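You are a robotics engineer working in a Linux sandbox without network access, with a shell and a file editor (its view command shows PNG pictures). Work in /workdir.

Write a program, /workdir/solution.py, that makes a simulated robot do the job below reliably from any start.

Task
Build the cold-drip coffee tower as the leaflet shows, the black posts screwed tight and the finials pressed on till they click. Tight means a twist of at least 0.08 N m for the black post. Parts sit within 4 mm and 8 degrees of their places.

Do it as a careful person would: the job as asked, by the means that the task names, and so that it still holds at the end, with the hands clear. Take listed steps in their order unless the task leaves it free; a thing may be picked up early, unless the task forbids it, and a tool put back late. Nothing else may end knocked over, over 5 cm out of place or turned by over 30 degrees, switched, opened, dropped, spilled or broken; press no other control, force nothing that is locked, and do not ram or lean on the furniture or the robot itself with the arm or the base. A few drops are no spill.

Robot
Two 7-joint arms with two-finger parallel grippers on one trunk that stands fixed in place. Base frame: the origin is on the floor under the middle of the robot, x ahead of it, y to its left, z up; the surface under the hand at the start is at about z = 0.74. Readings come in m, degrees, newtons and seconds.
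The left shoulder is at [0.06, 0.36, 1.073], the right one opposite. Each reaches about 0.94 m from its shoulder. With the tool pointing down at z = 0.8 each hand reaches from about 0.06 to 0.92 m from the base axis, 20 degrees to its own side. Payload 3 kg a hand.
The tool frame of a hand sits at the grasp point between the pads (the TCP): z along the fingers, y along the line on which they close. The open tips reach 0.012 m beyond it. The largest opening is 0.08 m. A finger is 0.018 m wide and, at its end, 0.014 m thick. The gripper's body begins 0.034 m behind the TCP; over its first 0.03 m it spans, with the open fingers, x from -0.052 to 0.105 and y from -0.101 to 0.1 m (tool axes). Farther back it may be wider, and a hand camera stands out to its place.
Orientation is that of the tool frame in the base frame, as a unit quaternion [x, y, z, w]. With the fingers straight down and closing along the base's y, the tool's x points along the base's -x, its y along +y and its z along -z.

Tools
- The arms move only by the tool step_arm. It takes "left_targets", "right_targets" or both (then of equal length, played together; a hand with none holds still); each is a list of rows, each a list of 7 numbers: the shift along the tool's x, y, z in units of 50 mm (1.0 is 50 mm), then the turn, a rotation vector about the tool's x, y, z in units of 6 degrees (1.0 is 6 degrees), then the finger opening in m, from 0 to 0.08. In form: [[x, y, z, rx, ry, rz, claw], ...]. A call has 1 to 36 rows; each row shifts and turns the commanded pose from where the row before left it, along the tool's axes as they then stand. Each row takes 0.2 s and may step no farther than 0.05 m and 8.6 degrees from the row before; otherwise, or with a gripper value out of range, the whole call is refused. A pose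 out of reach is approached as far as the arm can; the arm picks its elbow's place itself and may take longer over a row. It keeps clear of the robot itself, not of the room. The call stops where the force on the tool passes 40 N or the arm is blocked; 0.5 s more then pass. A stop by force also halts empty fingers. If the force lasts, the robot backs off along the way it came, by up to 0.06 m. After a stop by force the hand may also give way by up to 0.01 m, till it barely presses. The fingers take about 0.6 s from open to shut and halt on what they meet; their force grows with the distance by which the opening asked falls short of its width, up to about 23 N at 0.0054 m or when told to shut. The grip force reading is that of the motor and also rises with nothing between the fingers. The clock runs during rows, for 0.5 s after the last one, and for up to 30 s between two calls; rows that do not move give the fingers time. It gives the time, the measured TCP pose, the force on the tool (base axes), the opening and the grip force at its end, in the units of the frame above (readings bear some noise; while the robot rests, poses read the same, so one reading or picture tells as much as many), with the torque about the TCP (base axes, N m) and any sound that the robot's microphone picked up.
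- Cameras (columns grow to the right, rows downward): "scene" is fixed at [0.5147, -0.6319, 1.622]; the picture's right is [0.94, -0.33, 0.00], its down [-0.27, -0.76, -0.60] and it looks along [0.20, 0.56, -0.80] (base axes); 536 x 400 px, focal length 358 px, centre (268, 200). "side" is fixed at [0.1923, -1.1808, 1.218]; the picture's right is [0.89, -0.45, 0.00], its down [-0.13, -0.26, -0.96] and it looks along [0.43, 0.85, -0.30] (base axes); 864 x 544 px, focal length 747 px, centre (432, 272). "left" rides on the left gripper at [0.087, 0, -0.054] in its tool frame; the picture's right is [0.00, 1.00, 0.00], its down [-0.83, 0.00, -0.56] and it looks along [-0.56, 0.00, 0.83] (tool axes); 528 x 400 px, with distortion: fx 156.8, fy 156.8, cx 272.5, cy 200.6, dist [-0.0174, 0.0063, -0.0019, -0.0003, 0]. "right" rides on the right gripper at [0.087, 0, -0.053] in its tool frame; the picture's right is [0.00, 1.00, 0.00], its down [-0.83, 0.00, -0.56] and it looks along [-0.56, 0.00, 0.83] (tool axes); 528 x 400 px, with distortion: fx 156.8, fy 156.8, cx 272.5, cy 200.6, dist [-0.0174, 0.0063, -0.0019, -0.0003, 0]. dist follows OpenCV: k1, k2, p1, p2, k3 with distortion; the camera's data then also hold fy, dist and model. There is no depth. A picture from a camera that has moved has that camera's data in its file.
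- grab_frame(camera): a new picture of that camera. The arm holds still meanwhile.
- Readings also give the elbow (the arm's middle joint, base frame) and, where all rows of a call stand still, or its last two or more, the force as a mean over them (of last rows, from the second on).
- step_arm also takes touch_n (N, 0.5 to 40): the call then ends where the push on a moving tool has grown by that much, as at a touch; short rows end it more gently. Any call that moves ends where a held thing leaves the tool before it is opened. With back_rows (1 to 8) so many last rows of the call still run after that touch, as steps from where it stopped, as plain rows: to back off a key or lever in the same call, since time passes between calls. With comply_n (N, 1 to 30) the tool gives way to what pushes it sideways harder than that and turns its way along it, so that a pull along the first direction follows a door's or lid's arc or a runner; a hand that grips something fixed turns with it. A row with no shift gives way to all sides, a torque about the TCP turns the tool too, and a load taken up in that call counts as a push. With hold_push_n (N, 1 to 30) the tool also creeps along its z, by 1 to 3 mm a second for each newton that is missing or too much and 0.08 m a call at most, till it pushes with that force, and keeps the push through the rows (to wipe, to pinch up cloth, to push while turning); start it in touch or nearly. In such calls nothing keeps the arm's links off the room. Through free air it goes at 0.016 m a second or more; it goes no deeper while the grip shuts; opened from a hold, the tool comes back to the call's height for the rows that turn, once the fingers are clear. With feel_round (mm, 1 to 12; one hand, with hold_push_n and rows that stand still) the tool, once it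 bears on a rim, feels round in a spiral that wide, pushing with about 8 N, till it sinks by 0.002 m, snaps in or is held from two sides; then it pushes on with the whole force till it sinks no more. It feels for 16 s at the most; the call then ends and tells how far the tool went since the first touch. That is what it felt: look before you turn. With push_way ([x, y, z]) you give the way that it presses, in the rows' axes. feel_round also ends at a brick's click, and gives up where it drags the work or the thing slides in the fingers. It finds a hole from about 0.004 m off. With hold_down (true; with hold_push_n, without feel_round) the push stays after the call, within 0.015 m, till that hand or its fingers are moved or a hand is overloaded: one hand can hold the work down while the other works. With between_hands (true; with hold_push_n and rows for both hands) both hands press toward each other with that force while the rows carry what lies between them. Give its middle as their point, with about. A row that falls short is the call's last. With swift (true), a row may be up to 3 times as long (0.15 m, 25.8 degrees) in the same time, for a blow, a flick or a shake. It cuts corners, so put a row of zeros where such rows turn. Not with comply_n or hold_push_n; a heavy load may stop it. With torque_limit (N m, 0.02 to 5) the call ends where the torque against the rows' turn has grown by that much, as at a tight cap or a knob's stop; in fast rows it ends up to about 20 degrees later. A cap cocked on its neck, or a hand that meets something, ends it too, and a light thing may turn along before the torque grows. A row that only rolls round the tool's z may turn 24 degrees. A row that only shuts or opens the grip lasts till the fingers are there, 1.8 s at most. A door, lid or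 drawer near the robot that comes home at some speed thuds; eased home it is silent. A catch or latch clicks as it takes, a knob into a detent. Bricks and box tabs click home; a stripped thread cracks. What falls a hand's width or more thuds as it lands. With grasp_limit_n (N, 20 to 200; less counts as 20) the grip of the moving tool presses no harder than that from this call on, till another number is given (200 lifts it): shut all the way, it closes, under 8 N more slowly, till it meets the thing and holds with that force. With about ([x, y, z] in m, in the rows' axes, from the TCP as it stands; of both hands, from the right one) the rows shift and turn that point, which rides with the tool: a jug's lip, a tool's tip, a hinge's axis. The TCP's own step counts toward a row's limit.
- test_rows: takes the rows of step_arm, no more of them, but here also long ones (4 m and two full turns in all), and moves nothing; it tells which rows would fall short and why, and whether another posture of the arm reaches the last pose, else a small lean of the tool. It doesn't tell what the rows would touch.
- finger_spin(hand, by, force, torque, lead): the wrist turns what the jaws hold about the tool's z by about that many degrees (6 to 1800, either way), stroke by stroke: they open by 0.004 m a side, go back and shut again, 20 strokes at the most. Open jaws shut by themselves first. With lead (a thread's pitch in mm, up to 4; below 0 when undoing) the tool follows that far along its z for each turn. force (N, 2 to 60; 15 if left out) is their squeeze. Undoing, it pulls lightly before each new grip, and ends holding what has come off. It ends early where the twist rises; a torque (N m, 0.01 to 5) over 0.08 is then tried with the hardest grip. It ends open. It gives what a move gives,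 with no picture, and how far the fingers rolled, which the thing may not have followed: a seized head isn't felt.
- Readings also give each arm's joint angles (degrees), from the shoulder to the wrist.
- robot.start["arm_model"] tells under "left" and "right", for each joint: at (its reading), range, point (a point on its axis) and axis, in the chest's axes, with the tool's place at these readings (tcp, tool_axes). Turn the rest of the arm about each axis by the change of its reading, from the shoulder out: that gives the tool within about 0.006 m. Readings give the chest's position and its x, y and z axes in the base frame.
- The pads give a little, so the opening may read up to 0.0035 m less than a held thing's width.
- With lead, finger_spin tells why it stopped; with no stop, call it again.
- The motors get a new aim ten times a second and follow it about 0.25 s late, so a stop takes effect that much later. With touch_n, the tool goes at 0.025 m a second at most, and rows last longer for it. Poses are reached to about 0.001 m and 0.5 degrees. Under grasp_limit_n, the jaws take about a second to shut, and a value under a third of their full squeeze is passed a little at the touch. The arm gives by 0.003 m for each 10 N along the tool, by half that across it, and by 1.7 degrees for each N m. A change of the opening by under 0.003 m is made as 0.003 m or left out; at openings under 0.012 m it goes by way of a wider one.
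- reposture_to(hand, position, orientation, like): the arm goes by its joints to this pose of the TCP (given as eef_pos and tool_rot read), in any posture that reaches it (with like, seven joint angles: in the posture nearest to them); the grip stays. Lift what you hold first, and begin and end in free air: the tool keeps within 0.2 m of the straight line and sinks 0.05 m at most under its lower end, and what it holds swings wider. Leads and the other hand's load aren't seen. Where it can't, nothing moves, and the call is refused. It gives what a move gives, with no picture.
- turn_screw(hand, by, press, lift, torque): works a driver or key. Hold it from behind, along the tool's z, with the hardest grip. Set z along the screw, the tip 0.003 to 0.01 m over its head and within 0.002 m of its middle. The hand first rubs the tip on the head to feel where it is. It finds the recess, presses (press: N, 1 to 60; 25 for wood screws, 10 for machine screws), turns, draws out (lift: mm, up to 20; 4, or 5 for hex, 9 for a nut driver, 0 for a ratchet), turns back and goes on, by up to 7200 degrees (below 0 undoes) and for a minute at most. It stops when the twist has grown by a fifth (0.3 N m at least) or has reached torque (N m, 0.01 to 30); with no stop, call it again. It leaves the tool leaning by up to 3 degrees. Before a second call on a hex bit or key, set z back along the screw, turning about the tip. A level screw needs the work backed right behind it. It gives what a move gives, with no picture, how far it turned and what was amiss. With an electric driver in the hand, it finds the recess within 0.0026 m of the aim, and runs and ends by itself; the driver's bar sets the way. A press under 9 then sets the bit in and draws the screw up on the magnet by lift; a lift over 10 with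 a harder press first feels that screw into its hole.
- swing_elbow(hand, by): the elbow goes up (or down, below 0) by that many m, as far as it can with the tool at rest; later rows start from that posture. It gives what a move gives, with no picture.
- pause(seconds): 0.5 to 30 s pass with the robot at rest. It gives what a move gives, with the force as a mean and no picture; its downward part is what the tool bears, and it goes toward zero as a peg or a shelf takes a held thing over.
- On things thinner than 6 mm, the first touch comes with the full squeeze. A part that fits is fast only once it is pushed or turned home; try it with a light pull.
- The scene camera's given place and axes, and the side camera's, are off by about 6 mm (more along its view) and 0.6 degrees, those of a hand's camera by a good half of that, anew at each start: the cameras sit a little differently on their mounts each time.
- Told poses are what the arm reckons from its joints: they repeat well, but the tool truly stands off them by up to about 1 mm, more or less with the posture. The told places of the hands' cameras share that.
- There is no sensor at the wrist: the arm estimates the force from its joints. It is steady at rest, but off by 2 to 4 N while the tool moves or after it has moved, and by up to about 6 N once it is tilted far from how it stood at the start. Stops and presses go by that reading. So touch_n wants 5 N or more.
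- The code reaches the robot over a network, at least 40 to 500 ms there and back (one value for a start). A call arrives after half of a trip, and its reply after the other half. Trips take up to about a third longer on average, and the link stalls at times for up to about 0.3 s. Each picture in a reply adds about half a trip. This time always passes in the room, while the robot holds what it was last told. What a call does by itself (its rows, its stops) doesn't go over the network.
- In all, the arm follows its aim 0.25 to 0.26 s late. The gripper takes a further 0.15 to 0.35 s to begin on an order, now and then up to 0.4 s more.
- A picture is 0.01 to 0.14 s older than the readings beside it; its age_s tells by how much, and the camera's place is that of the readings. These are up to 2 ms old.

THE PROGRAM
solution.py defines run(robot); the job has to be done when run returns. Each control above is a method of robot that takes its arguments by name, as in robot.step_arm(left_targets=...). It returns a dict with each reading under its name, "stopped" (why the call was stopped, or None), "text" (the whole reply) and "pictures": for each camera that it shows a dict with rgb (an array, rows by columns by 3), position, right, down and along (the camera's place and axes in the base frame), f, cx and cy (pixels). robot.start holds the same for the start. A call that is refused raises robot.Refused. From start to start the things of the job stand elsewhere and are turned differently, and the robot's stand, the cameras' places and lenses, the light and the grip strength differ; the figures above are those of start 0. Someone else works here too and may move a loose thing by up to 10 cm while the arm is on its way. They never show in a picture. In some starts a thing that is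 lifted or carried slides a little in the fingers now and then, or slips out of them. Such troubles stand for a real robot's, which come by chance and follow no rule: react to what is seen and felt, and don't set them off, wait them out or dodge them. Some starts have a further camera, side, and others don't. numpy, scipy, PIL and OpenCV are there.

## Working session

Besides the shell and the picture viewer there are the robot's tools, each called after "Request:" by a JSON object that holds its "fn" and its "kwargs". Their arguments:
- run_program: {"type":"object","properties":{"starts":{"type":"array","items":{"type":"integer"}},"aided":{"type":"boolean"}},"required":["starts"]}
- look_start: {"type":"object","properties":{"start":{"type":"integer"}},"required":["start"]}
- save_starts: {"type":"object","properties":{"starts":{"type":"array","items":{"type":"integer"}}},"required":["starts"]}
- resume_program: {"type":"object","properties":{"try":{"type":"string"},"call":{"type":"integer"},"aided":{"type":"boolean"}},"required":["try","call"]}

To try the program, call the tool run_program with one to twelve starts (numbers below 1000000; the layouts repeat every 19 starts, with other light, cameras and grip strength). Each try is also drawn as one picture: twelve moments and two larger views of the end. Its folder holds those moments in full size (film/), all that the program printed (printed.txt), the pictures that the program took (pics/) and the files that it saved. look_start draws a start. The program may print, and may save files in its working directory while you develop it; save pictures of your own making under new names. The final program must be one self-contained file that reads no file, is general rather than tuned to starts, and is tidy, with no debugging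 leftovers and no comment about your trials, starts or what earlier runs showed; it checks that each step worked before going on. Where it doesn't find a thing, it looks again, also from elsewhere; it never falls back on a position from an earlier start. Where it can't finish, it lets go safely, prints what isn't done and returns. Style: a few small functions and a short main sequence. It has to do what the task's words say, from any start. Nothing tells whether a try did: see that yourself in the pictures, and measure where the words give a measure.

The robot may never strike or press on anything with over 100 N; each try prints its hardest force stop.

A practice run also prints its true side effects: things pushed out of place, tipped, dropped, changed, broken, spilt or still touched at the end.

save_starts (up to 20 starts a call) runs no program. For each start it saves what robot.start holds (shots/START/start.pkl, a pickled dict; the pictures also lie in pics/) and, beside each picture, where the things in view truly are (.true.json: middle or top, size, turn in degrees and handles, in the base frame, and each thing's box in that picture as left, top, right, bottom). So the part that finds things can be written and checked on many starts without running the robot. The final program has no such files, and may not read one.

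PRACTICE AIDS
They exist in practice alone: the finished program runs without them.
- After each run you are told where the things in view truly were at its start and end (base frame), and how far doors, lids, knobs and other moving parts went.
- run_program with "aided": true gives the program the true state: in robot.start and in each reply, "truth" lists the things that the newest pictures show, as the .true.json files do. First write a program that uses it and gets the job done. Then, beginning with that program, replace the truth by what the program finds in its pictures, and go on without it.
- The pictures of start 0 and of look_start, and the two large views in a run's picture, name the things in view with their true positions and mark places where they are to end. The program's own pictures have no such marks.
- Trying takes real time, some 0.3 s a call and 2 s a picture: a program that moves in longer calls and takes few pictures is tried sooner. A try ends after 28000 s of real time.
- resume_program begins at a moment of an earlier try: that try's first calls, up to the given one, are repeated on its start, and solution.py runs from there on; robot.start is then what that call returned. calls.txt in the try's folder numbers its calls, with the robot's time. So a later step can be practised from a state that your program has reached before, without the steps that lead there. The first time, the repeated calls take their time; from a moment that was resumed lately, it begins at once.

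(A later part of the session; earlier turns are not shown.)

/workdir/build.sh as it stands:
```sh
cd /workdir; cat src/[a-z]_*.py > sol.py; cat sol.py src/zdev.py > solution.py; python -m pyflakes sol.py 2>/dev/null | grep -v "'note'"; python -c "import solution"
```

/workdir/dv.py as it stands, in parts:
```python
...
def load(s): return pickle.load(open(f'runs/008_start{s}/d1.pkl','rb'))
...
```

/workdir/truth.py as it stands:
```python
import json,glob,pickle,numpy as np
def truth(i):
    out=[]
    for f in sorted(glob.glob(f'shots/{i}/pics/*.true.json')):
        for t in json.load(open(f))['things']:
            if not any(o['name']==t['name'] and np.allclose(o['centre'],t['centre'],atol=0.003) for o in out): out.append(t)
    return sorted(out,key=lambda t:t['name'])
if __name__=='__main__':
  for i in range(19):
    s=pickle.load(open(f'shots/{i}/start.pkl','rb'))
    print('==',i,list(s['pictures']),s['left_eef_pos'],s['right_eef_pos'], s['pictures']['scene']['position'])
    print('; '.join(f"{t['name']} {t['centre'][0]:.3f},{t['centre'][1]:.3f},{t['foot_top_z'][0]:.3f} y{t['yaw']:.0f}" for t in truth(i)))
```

```bash
cd /workdir; cut -c1-200 runs/029_start700024/log.txt; ls runs/029_start700024/pics | grep png | tr '\n' ' '
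```

```text
#6 1334s guess needle pic 2 sup 0.55 moved [0. 0. 0.] [0. 0. 0.] 
#10 1358s found needle pic 4 sup 0.64 moved [-2.3  2.6 -1.7] [-0.6 -0.8  0. ] 
===== #10 1358s plan needle cost inf None
===== #10 1358s aside needle cost 709.69 right take [767.9 -55.5 754.5] yaw 61 pitch 7 put [ 618.8 -188.8  755.6] yaw -60 pitch 6
===== #10 1358s push 0.048 needle cost 5.88 right take [ 720.4 -144.8  755.4] yaw 97 pitch 21 put [ 733.9 -254.   755.4] yaw 97 pitch 21
   #13 1379s step_arm  {'the right forearm leant on something, up to 9 N': ''}
   #14 1381s step_arm  {'the right forearm leant on something, up to 11 N': ''}
   #15 1384s step_arm T {}
Trying again: the needle has to be looked at anew.
#25 1401s guess needle pic 7 sup 0.74 moved [0. 0. 0.] [0. 0. 0.] 
#29 1420s found needle pic 9 sup 0.65 moved [-2.1  2.7  6.2] [ 1.7  3.6 -0.1] 
===== #29 1420s plan needle cost inf None
===== #29 1420s aside needle cost 711.37 right take [763.9 -88.9 753.5] yaw 67 pitch 0 put [ 740.1 -254.8  755.4] yaw -60 pitch 2
===== #29 1420s push 0.048 needle cost 1.23 right take [ 725.5 -181.8  754.8] yaw 103 pitch 14 put [ 736.6 -230.5  754.8] yaw 103 pitch 14
Trying again: the needle has to be looked at anew.
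#44 1461s guess needle pic 12 sup 0.59 moved [0. 0. 0.] [0. 0. 0.] 
#48 1485s found needle pic 14 sup 0.60 moved [-0.8  1.1  5.4] [ 0.4  3.7 -0. ] 
===== #48 1485s plan needle cost 678.93 right take [ 711.9 -133.   756.5] yaw 106 pitch 35 put [ 672.1  -32.  1076.3] yaw 73 pitch 50
===== #48 1485s aside needle cost 1.83 right take [ 711.9 -133.   756.4] yaw -74 pitch 42 put [ 727.9 -429.5  754.5] yaw 90 pitch 41
#50 1501s take needle pic 15 sup 0.68 moved [-2.6  1.1  0. ] [ 1.1  0.  -0.1] 
   #55 1518s step_arm stopped in row 34 (right hand): the held thing left the tool; the commanded pose is now the measured one {}
Trying again: the needle has slipped in the fingers.
#64 1534s guess needle pic 18 sup 0.89 moved [0. 0. 0.] [0. 0. 0.] 
#68 1551s found needle pic 20 sup 0.67 moved [-0.4  0.6 -0.3] [-0.   0.8  0. ] 
===== #68 1551s plan needle cost 1.11 right take [ 728.7 -397.8  756.5] yaw -91 pitch 35 put [ 671.   -35.5 1076.3] yaw 73 pitch 52
#70 1562s take needle pic 21 sup 0.82 moved [-0.7  0.3  0. ] [-0.3 -0.   0. ] 
#77 1581s held needle pic 22 sup 0.64 moved [0.7 1.3 0.3] [ 0.2 -0.5  0. ] 
#77 1581s tower base pic 22 sup 0.86 moved [-1.2  0.9  0. ] [0.  0.  0.8] 
   #79 1585s step_arm T {}
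#79 1585s down needle f [ 1.3 -2.3 -1.5] open 17.0 height 107.0
#81 1587s held needle pic 23 sup 0.59 moved [-0.2 -0.8 -0.1] [ 0.1  0.4 -0. ] 
#81 1587s tower base pic 23 sup 0.85 moved [-0. -0.  0.] [ 0.   0.  -0.9] 
   #83 1591s step_arm T {}
#83 1591s down needle f [ 0.9 -2.1 -1.7] open 17.0 height 107.0
#85 1594s held needle pic 24 sup 0.65 moved [-1.   1.6  0.6] [ 0.3 -0.4 -0. ] 
#85 1594s tower base pic 24 sup 0.80 moved [-0.1  0.1 -0. ] [0.  0.  0.9] 
   #88 1607s step_arm T {}
#88 1607s down needle f [ 1.6 -1.  -0.9] open 17.0 height 1.3
#92 1611s tower base pic 25 sup 0.60 moved [ 0.4 -0.9  0. ] [0.  0.  0.2] 
#92 1611s check needle pic 25 sup 0.77 moved [ 0.1 -0.8  0.4] [0. 0. 0.] 
wall 561 sim 1618 calls 94
peak MB 183
495_right.png 497_right.png 499_right.png 502_right.png 504_right.png 515_right.png 517_right.png 519_right.png 521_right.png 523_right.png 535_right.png 537_right.png 539_right.png 541_right.png 543_right.png 545_right.png 556_right.png 558_right.png 560_right.png 562_right.png 564_right.png 566_right.png 573_right.png 577_right.png 582_right.png 589_right.png 
```

View /workdir/runs/029_start700024/film.png

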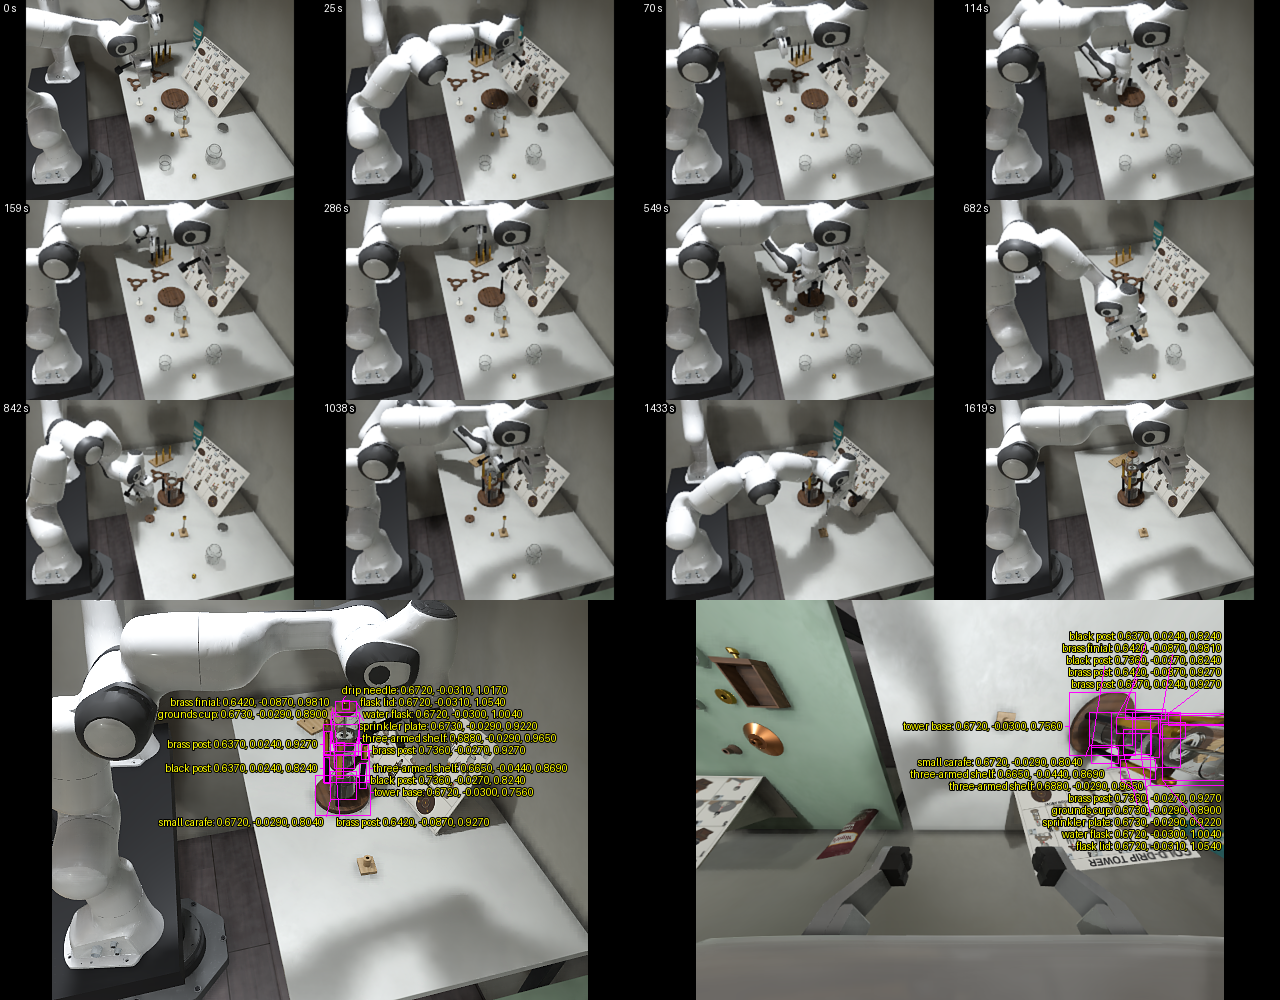

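```bash
cd /workdir; grep -l "leant" runs/0[12]*/log.txt | head -20; grep -h "leant" runs/0[12]*/log.txt | cut -c1-150 | tail -20; python - <<'E'
import pickle,numpy as np
from sol import *
np.set_printoptions(precision=3,suppress=True,linewidth=200)
R=pickle.load(open('runs/029_start700024/rec.pkl','rb'))
for n,c,name,l,r in R['arms']:
    if 9<=n<=19 or 29<=n<=36: print(n,round(c),r[:3],'elbow',r[7:10],'q',r[10:17].round(0),'f',r[17:20].round(1),'t',r[20:23].round(2),'op',r[23].round(4))
st=pickle.load(open('shots/0/start.pkl','rb')); print(st['arm_model']['right'])
S=pickle.load(open('states/res.pkl','rb'))[1322]; print(S['walls'],S['edges'],[f for f in S['fixtures'] if f[2]==.03][:12:3], S['parts'][0])
E
```

```text
runs/010_start62/log.txt
runs/010_start63/log.txt
runs/010_start66/log.txt
runs/010_start68/log.txt
runs/017_start1003/log.txt
runs/021_start194/log.txt
runs/029_start700024/log.txt
   #196 664s step_arm stopped in row 4 (left hand): the arm was blocked; the commanded pose is now the measured one {'the left forearm leant on someth
   #183 618s step_arm stopped in row 13 (left hand): the arm was blocked; the commanded pose is now the measured one {'the left forearm leant on somet
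   #1 3s step_arm stopped in row 8 (left hand): the arm was blocked; the commanded pose is now the measured one {'the left forearm leant on something,
   #181 619s step_arm stopped in row 13 (left hand): the arm was blocked; the commanded pose is now the measured one {'the left forearm leant on somet
   #68 204s step_arm stopped in row 14 (left hand): the arm was blocked (forearm on something outside); the commanded pose is now the measured one {'t
   #95 322s step_arm stopped in row 20 (left hand): the arm was blocked (forearm on something outside); the commanded pose is now the measured one {'t
   #301 946s step_arm stopped in row 27 (left hand): the arm was blocked (forearm on something outside); the commanded pose is now the measured one {'
   #13 1379s step_arm  {'the right forearm leant on something, up to 9 N': ''}
   #14 1381s step_arm  {'the right forearm leant on something, up to 11 N': ''}
9 1358 [ 0.74  -0.109  1.05 ] elbow [ 0.29  -0.275  1.289] q [20. 34.  0. 73.  0. 73. 30.] f [ 0.   0.2 -0.6] t [-0.07  0.01 -0.02] op 0.0799
11 1371 [ 0.74  -0.109  1.05 ] elbow [ 0.29  -0.275  1.289] q [20. 34.  0. 73.  0. 73. 30.] f [ 0.1  0.1 -0.5] t [-0.06  0.04 -0.02] op 0.048
12 1376 [ 0.721 -0.146  0.806] elbow [ 0.346 -0.346  1.23 ] q [ -3.  48.  20.  94.   9.  40. -93.] f [-0.3 -1.1 -0.4] t [ 0.   -0.02  0.11] op 0.048
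13 1379 [ 0.722 -0.145  0.757] elbow [ 0.361 -0.341  1.199] q [ -2.  53.  19.  91.  10.  37. -95.] f [-0.5 -1.1 -0.3] t [-0.01 -0.02  0.15] op 0.048
14 1381 [ 0.723 -0.145  0.763] elbow [ 0.359 -0.341  1.202] q [ -2.  53.  19.  91.  10.  37. -95.] f [ 0.1 -1.6 11.2] t [-0.06 -0.07 -0.04] op 0.0
15 1384 [ 0.727 -0.178  0.763] elbow [ 0.359 -0.357  1.205] q [ -5.  52.  19.  92.  10.  38. -98.] f [-1.1 -1.1  0.6] t [ 0.04 -0.08 -0.11] op 0.0
16 1386 [ 0.727 -0.178  0.762] elbow [ 0.359 -0.357  1.205] q [ -5.  52.  19.  92.  10.  37. -98.] f [ 0.5 -0.5 -2.1] t [0.1  0.07 0.07] op 0.048
17 1387 [ 0.727 -0.178  0.822] elbow [ 0.341 -0.36   1.24 ] q [ -6.  45.  20.  94.  10.  42. -96.] f [-0.3 -1.3 -1. ] t [ 0.09 -0.02  0.07] op 0.048
18 1389 [ 0.727 -0.179  0.823] elbow [ 0.34  -0.36   1.241] q [ -6.  45.  20.  94.  10.  42. -96.] f [-0.3 -1.7 -2.3] t [ 0.13 -0.07  0.05] op 0.06
19 1390 [ 0.727 -0.178  0.857] elbow [ 0.329 -0.361  1.259] q [ -6.  42.  21.  95.  11.  44. -95.] f [ 0.  -0.8 -1. ] t [0.05 0.04 0.  ] op 0.06
30 1433 [ 0.789 -0.207  0.859] elbow [ 0.357 -0.347  1.207] q [  -3.   52.   22.   74.  -20.   58. -106.] f [-1.9  1.  -1.2] t [-0.17 -0.25 -0.02] op 0.048
31 1435 [ 0.726 -0.181  0.805] elbow [ 0.348 -0.369  1.226] q [ -9.  48.  25.  93.  -7.  43. -90.] f [-0.9 -0.2  0.1] t [ 0.01 -0.11  0.03] op 0.048
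32 1438 [ 0.726 -0.182  0.755] elbow [ 0.363 -0.368  1.195] q [ -8.  54.  24.  90.  -8.  39. -90.] f [-0.7 -0.9  0.8] t [-0.08 -0.04  0.13] op 0.048
33 1440 [ 0.728 -0.184  0.756] elbow [ 0.363 -0.368  1.196] q [ -8.  54.  23.  90.  -7.  39. -89.] f [ 3.9 -1.9  0.4] t [-0.23 -0.1  -0.57] op 0.0142
34 1444 [ 0.736 -0.228  0.756] elbow [ 0.362 -0.387  1.194] q [-11.  55.  24.  89.  -8.  42. -95.] f [-1.6  2.4  2.8] t [-0.17  0.01 -0.09] op 0.007
35 1446 [ 0.735 -0.229  0.754] elbow [ 0.362 -0.388  1.194] q [-12.  55.  24.  89.  -8.  41. -95.] f [0.2 0.1 0. ] t [-0.05  0.15 -0.02] op 0.048
36 1447 [ 0.735 -0.229  0.814] elbow [ 0.345 -0.39   1.23 ] q [-13.  48.  25.  92.  -6.  46. -94.] f [-0.4  0.2 -1.8] t [-0.05 -0.12 -0.06] op 0.048
{'at': [2.88, -12.96, 4.77, 140.24, 1.22, 52.79, 6.53], 'range': [[-164.0, 164.0], [-99.0, 99.0], [-164.0, 164.0], [6.0, 174.0], [-164.0, 164.0], [-33.0, 179.0], [-209.0, 119.0]], 'point': [[0.06, -0.36, 0.0], [0.06, -0.36, 0.0], [-0.0108, -0.3636, 0.3079], [0.0689, -0.3527, 0.3264], [0.4216, -0.3092, 0.1592], [0.4216, -0.3092, 0.1592], [0.5088, -0.299, 0.0521]], 'axis': [[0.0, 0.0, 1.0], [-0.0502, 0.9987, 0.0], [-0.224, -0.0113, 0.9745], [-0.131, 0.9912, -0.0187], [0.7899, 0.093, -0.6061], [-0.1183, 0.993, -0.0018], [-0.0016, -0.002, -1.0]], 'slides': [False, False, False, False, False, False, False], 'tcp': [0.5087, -0.2992, -0.0479], 'tool_axes': [[-1.0, -0.0045, 0.0016], [-0.0045, 1.0, -0.002], [-0.0016, -0.002, -1.0]]}
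(0.8379999995231628, 0.5227428068675288) (0.3880000114440918, -0.6700000166893005, 0.5540000200271606) [(0.9026066648973581, -0.22924352300720618, 0.03, 0.772125), (0.882375706526167, -0.12871353458923707, 0.03, 0.772125), (0.862144748154976, -0.028183546171267882, 0.03, 0.772125), (0.8419137897837848, 0.07234644224670131, 0.03, 0.772125)] ('base', ([0.67301, -0.02899, 0.74], [[0.998849, -0.047963, 0.0], [0.047963, 0.998849, 0.0], [0.0, 0.0, 1.0]]))
```

```bash
cd /workdir; sh build.sh; export OMP_NUM_THREADS=1; (timeout 100 python fake.py 3 8 > /tmp/f1.log 2>&1 &) ; FALL=needle timeout 100 python fake.py 20 21 22 2>&1 | cut -c1-300; cat /tmp/f1.log | cut -c1-300; cat t67.py
```

```text
20 539s cpu63/3.5 [needle falls 86]; aside needle 0.3 p0 r192mm 
3 438s cpu51/3.4  {'needle': array([ 99.,  99.,  96., -10.])}
# many falls: the part drops on its way and may roll till it meets something
import fake,sys,os,copy
from fake import *
import fake as K
from t15 import draw
def fresh(l):
    parts,front=surveyed(l) or layout(l,np.random.default_rng(l))
    F=K.F=Fake(pickle.load(open(f'shots/{l}/start.pkl','rb'))); B=K.B=F.b=Bench(F); F.cur=None; F.bad={}; F.flying=False; F.cpu=0; K.LOG=[]
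    B.base=[p for p in parts if p.kind=='base'][0]; B.parts=[p for p in parts if p is not B.base]; B.edges=(front,min(p.pose.p[1] for p in parts)-.1,.6)
    lf=LEAF[l]; B.fixtures=holder_columns(B.things())+leaflet_columns(upright([*lf[:2],.74],lf[2])); B.walls=front+.45,max(p.pose.p[1] for p in parts)+.11
    return F,B
def base_state(l):
    f=f'states/near{l}.pkl'
    F,B=fresh(l)
    if not os.path.exists(f):
        sol.persist(B,sol.bring_base_near); pickle.dump([(p.kind,p.pose.p,p.pose.R) for p in [B.base]+B.parts],open(f,'wb')); F,B=fresh(l)
    B.base,*B.parts=[Part(k,Pose(p,R),-1) for k,p,R in pickle.load(open(f,'rb'))]
    return F,B
def free(B,p,q):
    c=np.array(columns_of(p.kind,q)); return (beside(c,B.room([p]).columns)-c[:,2:3]).min()
def setup(i,kinds):
    rng=K.rng=np.random.default_rng(i); F,B=base_state(i%19)
    n=rng.choice([n for n,(k,_) in enumerate(STEPS) if k in kinds and (k!='finial' or n==14)]); kind=STEPS[n][0]
    for st in STEPS[:n]: B.parts.remove(B.of_kind(st[0])[rng.integers(len(B.of_kind(st[0])))]); B.built.append(st)
    p=B.of_kind(kind)[0]; o=at_height(p.pose.p,TABLE); way=B.base.pose.p-o
    for t in range(500):
        q=resting(kind,o+way*rng.uniform(0,1)**1.5*min(1,.28/np.linalg.norm(way))+np.r_[rng.normal(0,.05,2),0],rng.uniform(0,360),int(os.environ['LEAN']) if 'LEAN' in os.environ else 180 if kind in UPENDED and rng.random()<.2 else LYING[kind])
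        if free(B,p,q)<-.003: continue
        if not upended(q) and kind!='filter' and rng.random()<.6:
            d=heading(q.yaw+rng.choice([90,-90]))*.004
            for s in range(int(rng.exponential(25))):
                if free(B,p,q.shifted(d))<-.003: break
                q=q.shifted(d)
        c=np.array(columns_of(kind,q))
        if c[:,0].min()>B.edges[0] and c[:,0].max()<B.edges[0]+.46 and c[:,1].max()<B.walls[1]-.01: break
    p.pose=q; F.cur=p
    return F,B,n,p
if __name__=='__main__':
    kinds=sys.argv[1].split(','); ims=[]; ids=[j for a in sys.argv[3:] for j in (range(*map(int,a.split('-'))) if '-' in a else [int(a)])]; bad=0
    for i in ids:
        F,B,n,p=setup(i,kinds); t0=time.time()
        try: sol.persist(B,sol.install,n)
        except Stuck as e:
            bad+=1; print(i,p.kind,'%.0f'%p.pose.lean,'; '.join(K.LOG),'STUCK take %.1f'%taking_cost(B,p),flush=True)
            im=draw(B); m=middle(p.kind,p.pose); u,v=int(450-m[1]*700),int(720-m[0]*700); cv2.circle(im,(u,v),50,(255,0,255))
            im=cv2.copyMakeBorder(im,150,150,150,150,0)[v:v+300,u:u+300].copy(); cv2.putText(im,str(i),(5,20),0,.6,(0,0,200),2); ims.append(im)
            sheet(ims,sys.argv[2],5)
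        else:
            if os.environ.get('V') or F.bad: print(i,'; '.join(K.LOG),F.bad,flush=True)
    print(bad,'of',len(ids))
```

```bash
cd /workdir; export OMP_NUM_THREADS=1; mkdir -p bg; cp sol.py fake.py t67.py t15.py dv.py truth.py bg/ 2>/dev/null; (nohup python t67.py needle pics/fall_needle.png 0-76 > /tmp/fall_needle.log 2>&1 &); (nohup python t67.py "black post,brass post" pics/fall_post.png 100-176 > /tmp/fall_post.log 2>&1 &); sleep 3; grep -c STATES solution.py
```

```text
0
```

Request:
{"fn": "run_program", "kwargs": {"starts": [700013,700019,700020,700022,224,225,226,227,228,229,230,231]}}

```text
start 700013: the program ran to its end; ended at 1058 s after 369 calls; force stops 0; side effects: none; picture: runs/030_start700013/film.png
truly, at the start (base frame, m): tower base middle [0.602, -0.107, 0.756], turned 3.0 degrees; three-armed shelf middle [0.525, 0.095, 0.745], turned 35.0 degrees; three-armed shelf middle [0.722, 0.098, 0.745], turned 136.0 degrees; brass post middle [0.626, 0.277, 0.805], turned -78.0 degrees; brass post middle [0.684, 0.289, 0.805], turned -78.0 degrees; brass post middle [0.743, 0.301, 0.805], turned -78.0 degrees; small carafe middle [0.712, -0.374, 0.784], turned -116.0 degrees; grounds cup middle [0.525, -0.436, 0.77], turned 123.0 degrees; ceramic filter middle [0.436, -0.381, 0.765], turned 142.0 degrees; sprinkler plate middle [0.784, -0.17, 0.747], turned 21.0 degrees; water flask middle [0.65, -0.554, 0.788], turned 114.0 degrees; flask lid middle [0.453, -0.152, 0.748], turned -19.0 degrees; drip needle middle [0.561, -0.307, 0.813], turned -52.0 degrees; black post middle [0.615, 0.328, 0.816], turned -78.0 degrees; brass finial middle [0.474, -0.215, 0.75], turned 98.0 degrees; black post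 middle [0.674, 0.34, 0.816], turned -78.0 degrees
truly, at the end (base frame, m): tower base middle [0.6, -0.106, 0.756], turned 2.0 degrees; three-armed shelf middle [0.6, -0.09, 0.869], turned 2.0 degrees; three-armed shelf middle [0.587, -0.115, 0.965], turned 122.0 degrees; brass post middle [0.598, -0.042, 0.927], turned -127.0 degrees; brass post middle [0.546, -0.14, 0.927], turned -147.0 degrees; brass post middle [0.657, -0.136, 0.927], turned -106.0 degrees; small carafe middle [0.601, -0.106, 0.804], turned -144.0 degrees; grounds cup middle [0.601, -0.106, 0.89], turned 177.0 degrees; ceramic filter middle [0.601, -0.106, 0.888], turned 164.0 degrees; sprinkler plate middle [0.601, -0.107, 0.922], turned 34.0 degrees; water flask middle [0.601, -0.106, 1.004], turned 156.0 degrees; flask lid middle [0.602, -0.106, 1.054], turned -18.0 degrees; drip needle middle [0.601, -0.106, 1.017], turned -40.0 degrees; black post middle [0.598, -0.042, 0.824], turned -97.0 degrees; brass finial middle [0.546, -0.14, 0.981], turned 40.0 degrees; black post middle [0.546, -0.14, 0.824], turned -103.0 degrees

start 700019: the program ran to its end; ended at 995 s after 371 calls; force stops 0; side effects: none; picture: runs/030_start700019/film.png
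truly, at the start (base frame, m): tower base middle [0.681, -0.029, 0.756], turned 7.0 degrees; three-armed shelf middle [0.622, 0.247, 0.745], turned 5.0 degrees; three-armed shelf middle [0.854, 0.198, 0.745], turned -155.0 degrees; brass post middle [0.597, 0.356, 0.805], turned -69.0 degrees; brass post middle [0.653, 0.377, 0.805], turned -69.0 degrees; brass post middle [0.71, 0.398, 0.805], turned -69.0 degrees; small carafe middle [0.877, -0.122, 0.784], turned -141.0 degrees; grounds cup middle [0.887, -0.399, 0.77], turned 128.0 degrees; ceramic filter middle [0.581, 0.129, 0.765], turned -19.0 degrees; sprinkler plate middle [0.718, -0.197, 0.747], turned 131.0 degrees; water flask middle [0.598, -0.393, 0.788], turned -179.0 degrees; flask lid middle [0.889, -0.287, 0.748], turned -73.0 degrees; drip needle middle [0.757, -0.297, 0.813], turned -122.0 degrees; black post middle [0.579, 0.405, 0.816], turned -69.0 degrees; brass finial middle [0.656, -0.282, 0.75], turned -140.0 degrees; black post middle [0.635, 0.426, 0.816], turned -69.0 degrees
truly, at the end (base frame, m): tower base middle [0.671, -0.031, 0.756], turned 2.0 degrees; three-armed shelf middle [0.671, -0.014, 0.965], turned 2.0 degrees; three-armed shelf middle [0.658, -0.039, 0.869], turned 122.0 degrees; brass post middle [0.669, 0.033, 0.927], turned -107.0 degrees; brass post middle [0.617, -0.064, 0.927], turned -146.0 degrees; brass post middle [0.728, -0.061, 0.927], turned -47.0 degrees; small carafe middle [0.672, -0.031, 0.804], turned 1.0 degrees; grounds cup middle [0.672, -0.03, 0.89], turned 20.0 degrees; ceramic filter middle [0.672, -0.03, 0.888], turned -67.0 degrees; sprinkler plate middle [0.672, -0.03, 0.922], turned 103.0 degrees; water flask middle [0.672, -0.03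, 1.004], turned -148.0 degrees; flask lid middle [0.671, -0.029, 1.054], turned -172.0 degrees; drip needle middle [0.671, -0.03, 1.017], turned -100.0 degrees; black post middle [0.669, 0.033, 0.824], turned -85.0 degrees; brass finial middle [0.617, -0.064, 0.981], turned -128.0 degrees; black post middle [0.617, -0.065, 0.824], turned -117.0 degrees

start 700020: the program ran to its end; ended at 1215 s after 437 calls; force stops 0; side effects: none; picture: runs/030_start700020/film.png
truly, at the start (base frame, m): tower base middle [0.717, 0.055, 0.756], turned 170.0 degrees; three-armed shelf middle [0.523, 0.068, 0.745], turned 96.0 degrees; three-armed shelf middle [0.589, 0.255, 0.745], turned -107.0 degrees; brass post middle [0.665, 0.387, 0.805], turned -64.0 degrees; brass post middle [0.718, 0.413, 0.805], turned -64.0 degrees; brass post middle [0.772, 0.439, 0.805], turned -64.0 degrees; small carafe middle [0.823, -0.28, 0.784], turned -131.0 degrees; grounds cup middle [0.511, -0.344, 0.77], turned 122.0 degrees; ceramic filter middle [0.517, -0.176, 0.765], turned -87.0 degrees; sprinkler plate middle [0.738, -0.123, 0.747], turned -168.0 degrees; water flask middle [0.769, -0.426, 0.788], turned 147.0 degrees; flask lid middle [0.633, -0.352, 0.748], turned 120.0 degrees; drip needle middle [0.66, -0.233, 0.813], turned -86.0 degrees; black post middle [0.642, 0.433, 0.816], turned -64.0 degrees; brass finial middle [0.547, -0.272, 0.75], turned -154.0 degrees; black post middle [0.696, 0.46, 0.816], turned -64.0 degrees
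truly, at the end (base frame, m): tower base middle [0.716, 0.056, 0.756], turned 171.0 degrees; three-armed shelf middle [0.703, 0.067, 0.869], turned 51.0 degrees; three-armed shelf middle [0.731, 0.062, 0.965], turned -68.0 degrees; brass post middle [0.665, 0.096, 0.927], turned -103.0 degrees; brass post middle [0.706, -0.007, 0.927], turned 162.0 degrees; brass post middle [0.776, 0.08, 0.927], turned -64.0 degrees; small carafe middle [0.717, 0.057, 0.804], turned -114.0 degrees; grounds cup middle [0.716, 0.057, 0.89], turned 154.0 degrees; ceramic filter middle [0.716, 0.057, 0.888], turned -75.0 degrees; sprinkler plate middle [0.715, 0.057, 0.922], turned -117.0 degrees; water flask middle [0.716, 0.056, 1.004], turned -80.0 degrees; flask lid middle [0.716, 0.055, 1.054], turned -141.0 degrees; drip needle middle [0.717, 0.055, 1.017], turned 83.0 degrees; black post middle [0.775, 0.08, 0.824], turned -60.0 degrees; brass finial middle [0.665, 0.096, 0.981], turned -123.0 degrees; black post middle [0.666, 0.096, 0.824], turned -67.0 degrees

start 700022: the program ran to its end; ended at 1150 s after 431 calls; force stops 0; side effects: none; picture: runs/030_start700022/film.png
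truly, at the start (base frame, m): tower base middle [0.681, -0.071, 0.756], turned -91.0 degrees; three-armed shelf middle [0.467, 0.165, 0.745], turned 75.0 degrees; three-armed shelf middle [0.751, 0.11, 0.745], turned -95.0 degrees; brass post middle [0.635, 0.232, 0.805], turned -63.0 degrees; brass post middle [0.688, 0.259, 0.805], turned -63.0 degrees; brass post middle [0.742, 0.287, 0.805], turned -63.0 degrees; small carafe middle [0.788, -0.246, 0.784], turned 6.0 degrees; grounds cup middle [0.484, -0.499, 0.77], turned -88.0 degrees; ceramic filter middle [0.502, -0.013, 0.765], turned -50.0 degrees; sprinkler plate middle [0.543, -0.201, 0.747], turned 86.0 degrees; water flask middle [0.713, -0.614, 0.788], turned -175.0 degrees; flask lid middle [0.894, -0.419, 0.748], turned -16.0 degrees; drip needle middle [0.675, -0.355, 0.813], turned -106.0 degrees; black post middle [0.611, 0.278, 0.816], turned -63.0 degrees; brass finial middle [0.442, -0.206, 0.75], turned -102.0 degrees; black post middle [0.664, 0.306, 0.816], turned -63.0 degrees
truly, at the end (base frame, m): tower base middle [0.658, -0.049, 0.756], turned -85.0 degrees; three-armed shelf middle [0.652, -0.063, 0.965], turned 155.0 degrees; three-armed shelf middle [0.675, -0.047, 0.869], turned -85.0 degrees; brass post middle [0.722, -0.043, 0.927], turned -128.0 degrees; brass post middle [0.621, 0.004, 0.927], turned -128.0 degrees; brass post middle [0.631, -0.107, 0.927], turned -177.0 degrees; small carafe middle [0.659, -0.048, 0.804], turned 30.0 degrees; grounds cup middle [0.659, -0.048, 0.89], turned -43.0 degrees; ceramic filter middle [0.658, -0.048, 0.888], turned -55.0 degrees; sprinkler plate middle [0.658, -0.048, 0.922], turned 92.0 degrees; water flask middle [0.659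, -0.049, 1.004], turned -129.0 degrees; flask lid middle [0.658, -0.049, 1.054], turned 149.0 degrees; drip needle middle [0.658, -0.049, 1.017], turned -80.0 degrees; black post middle [0.722, -0.043, 0.824], turned -88.0 degrees; brass finial middle [0.621, 0.004, 0.981], turned -86.0 degrees; black post middle [0.621, 0.003, 0.824], turned -88.0 degrees

start 224: the program ran to its end; ended at 1074 s after 365 calls; force stops 0; side effects: none; picture: runs/030_start224/film.png
truly, at the start (base frame, m): tower base middle [0.602, -0.107, 0.756], turned 3.0 degrees; three-armed shelf middle [0.525, 0.095, 0.745], turned 35.0 degrees; three-armed shelf middle [0.722, 0.098, 0.745], turned 136.0 degrees; brass post middle [0.626, 0.277, 0.805], turned -78.0 degrees; brass post middle [0.684, 0.289, 0.805], turned -78.0 degrees; brass post middle [0.743, 0.301, 0.805], turned -78.0 degrees; small carafe middle [0.712, -0.374, 0.784], turned -116.0 degrees; grounds cup middle [0.525, -0.436, 0.77], turned 123.0 degrees; ceramic filter middle [0.436, -0.381, 0.765], turned 142.0 degrees; sprinkler plate middle [0.784, -0.17, 0.747], turned 21.0 degrees; water flask middle [0.65, -0.554, 0.788], turned 114.0 degrees; flask lid middle [0.453, -0.152, 0.748], turned -19.0 degrees; drip needle middle [0.561, -0.307, 0.813], turned -52.0 degrees; black post middle [0.615, 0.328, 0.816], turned -78.0 degrees; brass finial middle [0.474, -0.215, 0.75], turned 98.0 degrees; black post middle [0.674, 0.34, 0.816], turned -78.0 degrees
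truly, at the end (base frame, m): tower base middle [0.602, -0.107, 0.756], turned 3.0 degrees; three-armed shelf middle [0.602, -0.091, 0.869], turned 3.0 degrees; three-armed shelf middle [0.589, -0.115, 0.965], turned 123.0 degrees; brass post middle [0.599, -0.043, 0.927], turned -126.0 degrees; brass post middle [0.548, -0.142, 0.927], turned -146.0 degrees; brass post middle [0.659, -0.136, 0.927], turned -105.0 degrees; small carafe middle [0.602, -0.107, 0.804], turned -144.0 degrees; grounds cup middle [0.603, -0.107, 0.89], turned 156.0 degrees; ceramic filter middle [0.603, -0.107, 0.888], turned 164.0 degrees; sprinkler plate middle [0.602, -0.107, 0.922], turned 33.0 degrees; water flask middle [0.602, -0.106, 1.004], turned 156.0 degrees; flask lid middle [0.603, -0.106, 1.054], turned -25.0 degrees; drip needle middle [0.602, -0.106, 1.017], turned -38.0 degrees; black post middle [0.599, -0.043, 0.824], turned -94.0 degrees; brass finial middle [0.548, -0.142, 0.981], turned 42.0 degrees; black post middle [0.548, -0.141, 0.824], turned -130.0 degrees

start 225: the program ran to its end; ended at 1068 s after 397 calls; force stops 0; side effects: none; picture: runs/030_start225/film.png
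truly, at the start (base frame, m): tower base middle [0.692, -0.029, 0.756], turned -86.0 degrees; three-armed shelf middle [0.539, 0.266, 0.745], turned -85.0 degrees; three-armed shelf middle [0.732, 0.147, 0.745], turned 171.0 degrees; brass post middle [0.696, 0.317, 0.805], turned -107.0 degrees; brass post middle [0.753, 0.299, 0.805], turned -107.0 degrees; brass post middle [0.81, 0.281, 0.805], turned -107.0 degrees; small carafe middle [0.647, -0.181, 0.784], turned -92.0 degrees; grounds cup middle [0.712, -0.374, 0.77], turned -5.0 degrees; ceramic filter middle [0.853, -0.15, 0.765], turned -137.0 degrees; sprinkler plate middle [0.51, -0.444, 0.747], turned 66.0 degrees; water flask middle [0.53, -0.144, 0.788], turned -120.0 degrees; flask lid middle [0.717, -0.488, 0.748], turned 74.0 degrees; drip needle middle [0.68, -0.28, 0.813], turned -84.0 degrees; black post middle [0.711, 0.367, 0.816], turned -107.0 degrees; brass finial middle [0.535, 0.026, 0.75], turned -46.0 degrees; black post middle [0.768, 0.349, 0.816], turned -107.0 degrees
truly, at the end (base frame, m): tower base middle [0.69, -0.03, 0.756], turned -87.0 degrees; three-armed shelf middle [0.683, -0.045, 0.869], turned 153.0 degrees; three-armed shelf middle [0.683, -0.044, 0.965], turned 153.0 degrees; brass post middle [0.656, 0.024, 0.927], turned -114.0 degrees; brass post middle [0.661, -0.087, 0.927], turned -65.0 degrees; brass post middle [0.755, -0.027, 0.927], turned 95.0 degrees; small carafe middle [0.691, -0.03, 0.804], turned -150.0 degrees; grounds cup middle [0.69, -0.03, 0.89], turned 47.0 degrees; ceramic filter middle [0.69, -0.03, 0.888], turned 36.0 degrees; sprinkler plate middle [0.691, -0.03, 0.922], turned 108.0 degrees; water flask middle [0.692, -0.029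, 1.004], turned -117.0 degrees; flask lid middle [0.691, -0.029, 1.054], turned 106.0 degrees; drip needle middle [0.691, -0.029, 1.017], turned -71.0 degrees; black post middle [0.661, -0.087, 0.824], turned 46.0 degrees; brass finial middle [0.755, -0.027, 0.981], turned -44.0 degrees; black post middle [0.656, 0.024, 0.824], turned -73.0 degrees

start 226: the program ran to its end; ended at 1135 s after 444 calls; force stops 0; side effects: none; picture: runs/030_start226/film.png
truly, at the start (base frame, m): tower base middle [0.644, -0.12, 0.756], turned -171.0 degrees; three-armed shelf middle [0.503, 0.113, 0.745], turned 88.0 degrees; three-armed shelf middle [0.726, 0.109, 0.745], turned -180.0 degrees; brass post middle [0.548, 0.32, 0.805], turned -128.0 degrees; brass post middle [0.595, 0.283, 0.805], turned -128.0 degrees; brass post middle [0.642, 0.246, 0.805], turned -128.0 degrees; small carafe middle [0.73, -0.298, 0.784], turned 87.0 degrees; grounds cup middle [0.692, -0.425, 0.77], turned -56.0 degrees; ceramic filter middle [0.574, -0.309, 0.765], turned -42.0 degrees; sprinkler plate middle [0.488, -0.522, 0.747], turned 37.0 degrees; water flask middle [0.733, -0.529, 0.788], turned -24.0 degrees; flask lid middle [0.617, -0.53, 0.748], turned -4.0 degrees; drip needle middle [0.578, -0.408, 0.813], turned -67.0 degrees; black post middle [0.58, 0.361, 0.816], turned -128.0 degrees; brass finial middle [0.438, -0.288, 0.75], turned 11.0 degrees; black post middle [0.627, 0.324, 0.816], turned -128.0 degrees
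truly, at the end (base frame, m): tower base middle [0.617, -0.103, 0.756], turned 177.0 degrees; three-armed shelf middle [0.604, -0.094, 0.869], turned 57.0 degrees; three-armed shelf middle [0.617, -0.12, 0.965], turned 178.0 degrees; brass post middle [0.675, -0.074, 0.927], turned -122.0 degrees; brass post middle [0.564, -0.069, 0.927], turned -121.0 degrees; brass post middle [0.615, -0.167, 0.927], turned 149.0 degrees; small carafe middle [0.617, -0.103, 0.804], turned 105.0 degrees; grounds cup middle [0.618, -0.103, 0.89], turned 22.0 degrees; ceramic filter middle [0.618, -0.104, 0.888], turned -64.0 degrees; sprinkler plate middle [0.618, -0.104, 0.922], turned 82.0 degrees; water flask middle [0.617, -0.104, 1.004], turned 13.0 degrees; flask lid middle [0.618, -0.104, 1.054], turned 43.0 degrees; drip needle middle [0.618, -0.105, 1.017], turned -30.0 degrees; black post middle [0.614, -0.167, 0.824], turned -104.0 degrees; brass finial middle [0.615, -0.167, 0.981], turned 19.0 degrees; black post middle [0.564, -0.069, 0.824], turned 172.0 degrees

start 227: the program ran to its end; ended at 1171 s after 405 calls; force stops 0; side effects: none; picture: runs/030_start227/film.png
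truly, at the start (base frame, m): tower base middle [0.808, -0.124, 0.756], turned -82.0 degrees; three-armed shelf middle [0.553, 0.315, 0.745], turned 18.0 degrees; three-armed shelf middle [0.637, 0.074, 0.745], turned 155.0 degrees; brass post middle [0.69, 0.266, 0.805], turned -98.0 degrees; brass post middle [0.749, 0.258, 0.805], turned -98.0 degrees; brass post middle [0.809, 0.25, 0.805], turned -98.0 degrees; small carafe middle [0.888, -0.406, 0.784], turned 11.0 degrees; grounds cup middle [0.593, -0.302, 0.77], turned 105.0 degrees; ceramic filter middle [0.55, -0.21, 0.765], turned -128.0 degrees; sprinkler plate middle [0.766, -0.465, 0.747], turned -172.0 degrees; water flask middle [0.556, -0.409, 0.788], turned -144.0 degrees; flask lid middle [0.66, -0.439, 0.748], turned -90.0 degrees; drip needle middle [0.779, -0.307, 0.813], turned -51.0 degrees; black post middle [0.697, 0.317, 0.816], turned -98.0 degrees; brass finial middle [0.637, -0.152, 0.75], turned -8.0 degrees; black post middle [0.756, 0.309, 0.816], turned -98.0 degrees
truly, at the end (base frame, m): tower base middle [0.698, 0.034, 0.756], turned -86.0 degrees; three-armed shelf middle [0.69, 0.048, 0.869], turned 34.0 degrees; three-armed shelf middle [0.691, 0.02, 0.965], turned 154.0 degrees; brass post middle [0.763, 0.038, 0.927], turned -114.0 degrees; brass post middle [0.663, 0.088, 0.927], turned -115.0 degrees; brass post middle [0.67, -0.024, 0.927], turned -44.0 degrees; small carafe middle [0.699, 0.034, 0.804], turned -126.0 degrees; grounds cup middle [0.699, 0.035, 0.89], turned 109.0 degrees; ceramic filter middle [0.7, 0.036, 0.888], turned -115.0 degrees; sprinkler plate middle [0.699, 0.035, 0.922], turned -129.0 degrees; water flask middle [0.699, 0.035, 1.004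], turned -101.0 degrees; flask lid middle [0.699, 0.034, 1.054], turned -41.0 degrees; drip needle middle [0.7, 0.035, 1.017], turned 132.0 degrees; black post middle [0.67, -0.023, 0.824], turned -124.0 degrees; brass finial middle [0.663, 0.088, 0.981], turned -24.0 degrees; black post middle [0.663, 0.087, 0.824], turned -74.0 degrees

start 228: the program ran to its end; ended at 1393 s after 466 calls; force stops 0; side effects: none; picture: runs/030_start228/film.png
truly, at the start (base frame, m): tower base middle [0.745, -0.04, 0.756], turned -86.0 degrees; three-armed shelf middle [0.561, 0.148, 0.745], turned 175.0 degrees; three-armed shelf middle [0.799, 0.153, 0.745], turned 72.0 degrees; brass post middle [0.681, 0.351, 0.805], turned -118.0 degrees; brass post middle [0.734, 0.322, 0.805], turned -118.0 degrees; brass post middle [0.787, 0.294, 0.805], turned -118.0 degrees; small carafe middle [0.579, -0.055, 0.784], turned -22.0 degrees; grounds cup middle [0.855, -0.19, 0.77], turned 39.0 degrees; ceramic filter middle [0.691, -0.198, 0.765], turned 110.0 degrees; sprinkler plate middle [0.535, -0.217, 0.747], turned -167.0 degrees; water flask middle [0.787, -0.446, 0.788], turned 136.0 degrees; flask lid middle [0.565, -0.401, 0.748], turned -80.0 degrees; drip needle middle [0.718, -0.327, 0.813], turned -82.0 degrees; black post middle [0.705, 0.397, 0.816], turned -118.0 degrees; brass finial middle [0.783, -0.221, 0.75], turned 131.0 degrees; black post middle [0.758, 0.368, 0.816], turned -118.0 degrees
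truly, at the end (base frame, m): tower base middle [0.702, 0.027, 0.756], turned -92.0 degrees; three-armed shelf middle [0.693, 0.013, 0.965], turned 148.0 degrees; three-armed shelf middle [0.693, 0.014, 0.869], turned 148.0 degrees; brass post middle [0.766, 0.024, 0.927], turned -111.0 degrees; brass post middle [0.672, 0.083, 0.927], turned -111.0 degrees; brass post middle [0.667, -0.027, 0.927], turned -70.0 degrees; small carafe middle [0.702, 0.027, 0.804], turned -54.0 degrees; grounds cup middle [0.702, 0.028, 0.89], turned -34.0 degrees; ceramic filter middle [0.703, 0.028, 0.888], turned 128.0 degrees; sprinkler plate middle [0.703, 0.028, 0.922], turned -161.0 degrees; water flask middle [0.702, 0.027, 1.004], turned 169.0 degrees; flask lid middle [0.702, 0.027, 1.054], turned -49.0 degrees; drip needle middle [0.701, 0.027, 1.017], turned 94.0 degrees; black post middle [0.667, -0.027, 0.824], turned 86.0 degrees; brass finial middle [0.766, 0.024, 0.981], turned -100.0 degrees; black post middle [0.672, 0.083, 0.824], turned -161.0 degrees

start 229: the program ran to its end; ended at 1268 s after 450 calls; force stops 0; side effects: none; picture: runs/030_start229/film.png
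truly, at the start (base frame, m): tower base middle [0.759, -0.126, 0.756], turned 29.0 degrees; three-armed shelf middle [0.644, 0.113, 0.745], turned 74.0 degrees; three-armed shelf middle [0.828, 0.078, 0.745], turned 86.0 degrees; brass post middle [0.766, 0.255, 0.805], turned -99.0 degrees; brass post middle [0.825, 0.246, 0.805], turned -99.0 degrees; brass post middle [0.884, 0.237, 0.805], turned -99.0 degrees; small carafe middle [0.579, -0.077, 0.784], turned 75.0 degrees; grounds cup middle [0.674, -0.459, 0.77], turned -27.0 degrees; ceramic filter middle [0.553, -0.285, 0.765], turned -123.0 degrees; sprinkler plate middle [0.892, -0.487, 0.747], turned -96.0 degrees; water flask middle [0.843, -0.313, 0.788], turned 149.0 degrees; flask lid middle [0.564, -0.389, 0.748], turned 28.0 degrees; drip needle middle [0.695, -0.342, 0.813], turned -84.0 degrees; black post middle [0.773, 0.307, 0.816], turned -99.0 degrees; brass finial middle [0.733, -0.278, 0.75], turned -83.0 degrees; black post middle [0.833, 0.298, 0.816], turned -99.0 degrees
truly, at the end (base frame, m): tower base middle [0.658, -0.06, 0.756], turned 51.0 degrees; three-armed shelf middle [0.646, -0.05, 0.869], turned 51.0 degrees; three-armed shelf middle [0.656, -0.077, 0.965], turned 171.0 degrees; brass post middle [0.718, -0.037, 0.927], turned -111.0 degrees; brass post middle [0.608, -0.02, 0.927], turned -127.0 degrees; brass post middle [0.648, -0.123, 0.927], turned -77.0 degrees; small carafe middle [0.658, -0.06, 0.804], turned 66.0 degrees; grounds cup middle [0.658, -0.06, 0.89], turned 55.0 degrees; ceramic filter middle [0.658, -0.061, 0.888], turned -102.0 degrees; sprinkler plate middle [0.659, -0.061, 0.922], turned 125.0 degrees; water flask middle [0.683, -0.472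, 0.788], turned 140.0 degrees; flask lid middle [0.562, -0.391, 0.748], turned 26.0 degrees; drip needle middle [0.695, -0.343, 0.813], turned -77.0 degrees; black post middle [0.608, -0.02, 0.824], turned -88.0 degrees; brass finial middle [0.608, -0.02, 0.981], turned -62.0 degrees; black post middle [0.717, -0.037, 0.824], turned -76.0 degrees

start 230: the program ran to its end; ended at 1029 s after 377 calls; force stops 0; side effects: none; picture: runs/030_start230/film.png
truly, at the start (base frame, m): tower base middle [0.681, -0.029, 0.756], turned 7.0 degrees; three-armed shelf middle [0.622, 0.247, 0.745], turned 5.0 degrees; three-armed shelf middle [0.854, 0.199, 0.745], turned -155.0 degrees; brass post middle [0.597, 0.356, 0.805], turned -69.0 degrees; brass post middle [0.653, 0.377, 0.805], turned -69.0 degrees; brass post middle [0.709, 0.399, 0.805], turned -69.0 degrees; small carafe middle [0.877, -0.121, 0.784], turned -141.0 degrees; grounds cup middle [0.887, -0.398, 0.77], turned 128.0 degrees; ceramic filter middle [0.581, 0.129, 0.765], turned -19.0 degrees; sprinkler plate middle [0.718, -0.196, 0.747], turned 131.0 degrees; water flask middle [0.598, -0.393, 0.788], turned -179.0 degrees; flask lid middle [0.889, -0.286, 0.748], turned -73.0 degrees; drip needle middle [0.757, -0.297, 0.813], turned -122.0 degrees; black post middle [0.579, 0.405, 0.816], turned -69.0 degrees; brass finial middle [0.656, -0.282, 0.75], turned -140.0 degrees; black post middle [0.635, 0.426, 0.816], turned -69.0 degrees
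truly, at the end (base frame, m): tower base middle [0.672, -0.03, 0.756], turned 3.0 degrees; three-armed shelf middle [0.672, -0.014, 0.965], turned 3.0 degrees; three-armed shelf middle [0.659, -0.038, 0.869], turned 123.0 degrees; brass post middle [0.669, 0.034, 0.927], turned -106.0 degrees; brass post middle [0.619, -0.065, 0.927], turned -146.0 degrees; brass post middle [0.729, -0.059, 0.927], turned -46.0 degrees; small carafe middle [0.673, -0.029, 0.804], turned 32.0 degrees; grounds cup middle [0.672, -0.029, 0.89], turned 22.0 degrees; ceramic filter middle [0.672, -0.03, 0.888], turned -65.0 degrees; sprinkler plate middle [0.672, -0.03, 0.922], turned 104.0 degrees; water flask middle [0.673, -0.029, 1.004], turned -147.0 degrees; flask lid middle [0.673, -0.03, 1.054], turned 179.0 degrees; drip needle middle [0.673, -0.03, 1.017], turned -99.0 degrees; black post middle [0.669, 0.034, 0.824], turned -71.0 degrees; brass finial middle [0.619, -0.065, 0.981], turned -137.0 degrees; black post middle [0.618, -0.065, 0.824], turned -110.0 degrees

start 231: the program ran to its end; ended at 1117 s after 369 calls; force stops 0; side effects: none; picture: runs/030_start231/film.png
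truly, at the start (base frame, m): tower base middle [0.717, 0.055, 0.756], turned 170.0 degrees; three-armed shelf middle [0.523, 0.068, 0.745], turned 96.0 degrees; three-armed shelf middle [0.589, 0.255, 0.745], turned -107.0 degrees; brass post middle [0.665, 0.387, 0.805], turned -64.0 degrees; brass post middle [0.718, 0.413, 0.805], turned -64.0 degrees; brass post middle [0.772, 0.439, 0.805], turned -64.0 degrees; small carafe middle [0.823, -0.28, 0.784], turned -131.0 degrees; grounds cup middle [0.511, -0.344, 0.77], turned 122.0 degrees; ceramic filter middle [0.517, -0.176, 0.765], turned -87.0 degrees; sprinkler plate middle [0.738, -0.123, 0.747], turned -168.0 degrees; water flask middle [0.769, -0.426, 0.788], turned 147.0 degrees; flask lid middle [0.633, -0.352, 0.748], turned 120.0 degrees; drip needle middle [0.66, -0.233, 0.813], turned -86.0 degrees; black post middle [0.642, 0.433, 0.816], turned -64.0 degrees; brass finial middle [0.547, -0.272, 0.75], turned -154.0 degrees; black post middle [0.696, 0.46, 0.816], turned -64.0 degrees
truly, at the end (base frame, m): tower base middle [0.716, 0.056, 0.756], turned 171.0 degrees; three-armed shelf middle [0.703, 0.066, 0.869], turned 51.0 degrees; three-armed shelf middle [0.731, 0.062, 0.965], turned -69.0 degrees; brass post middle [0.776, 0.079, 0.927], turned -113.0 degrees; brass post middle [0.666, 0.096, 0.927], turned -113.0 degrees; brass post middle [0.706, -0.007, 0.927], turned -163.0 degrees; small carafe middle [0.716, 0.056, 0.804], turned -110.0 degrees; grounds cup middle [0.716, 0.056, 0.89], turned 154.0 degrees; ceramic filter middle [0.717, 0.057, 0.888], turned -75.0 degrees; sprinkler plate middle [0.716, 0.056, 0.922], turned -117.0 degrees; water flask middle [0.717,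 0.057, 1.004], turned 81.0 degrees; flask lid middle [0.717, 0.056, 1.054], turned -143.0 degrees; drip needle middle [0.717, 0.057, 1.017], turned 94.0 degrees; black post middle [0.775, 0.078, 0.824], turned -61.0 degrees; brass finial middle [0.776, 0.079, 0.981], turned 47.0 degrees; black post middle [0.666, 0.096, 0.824], turned -65.0 degrees
```

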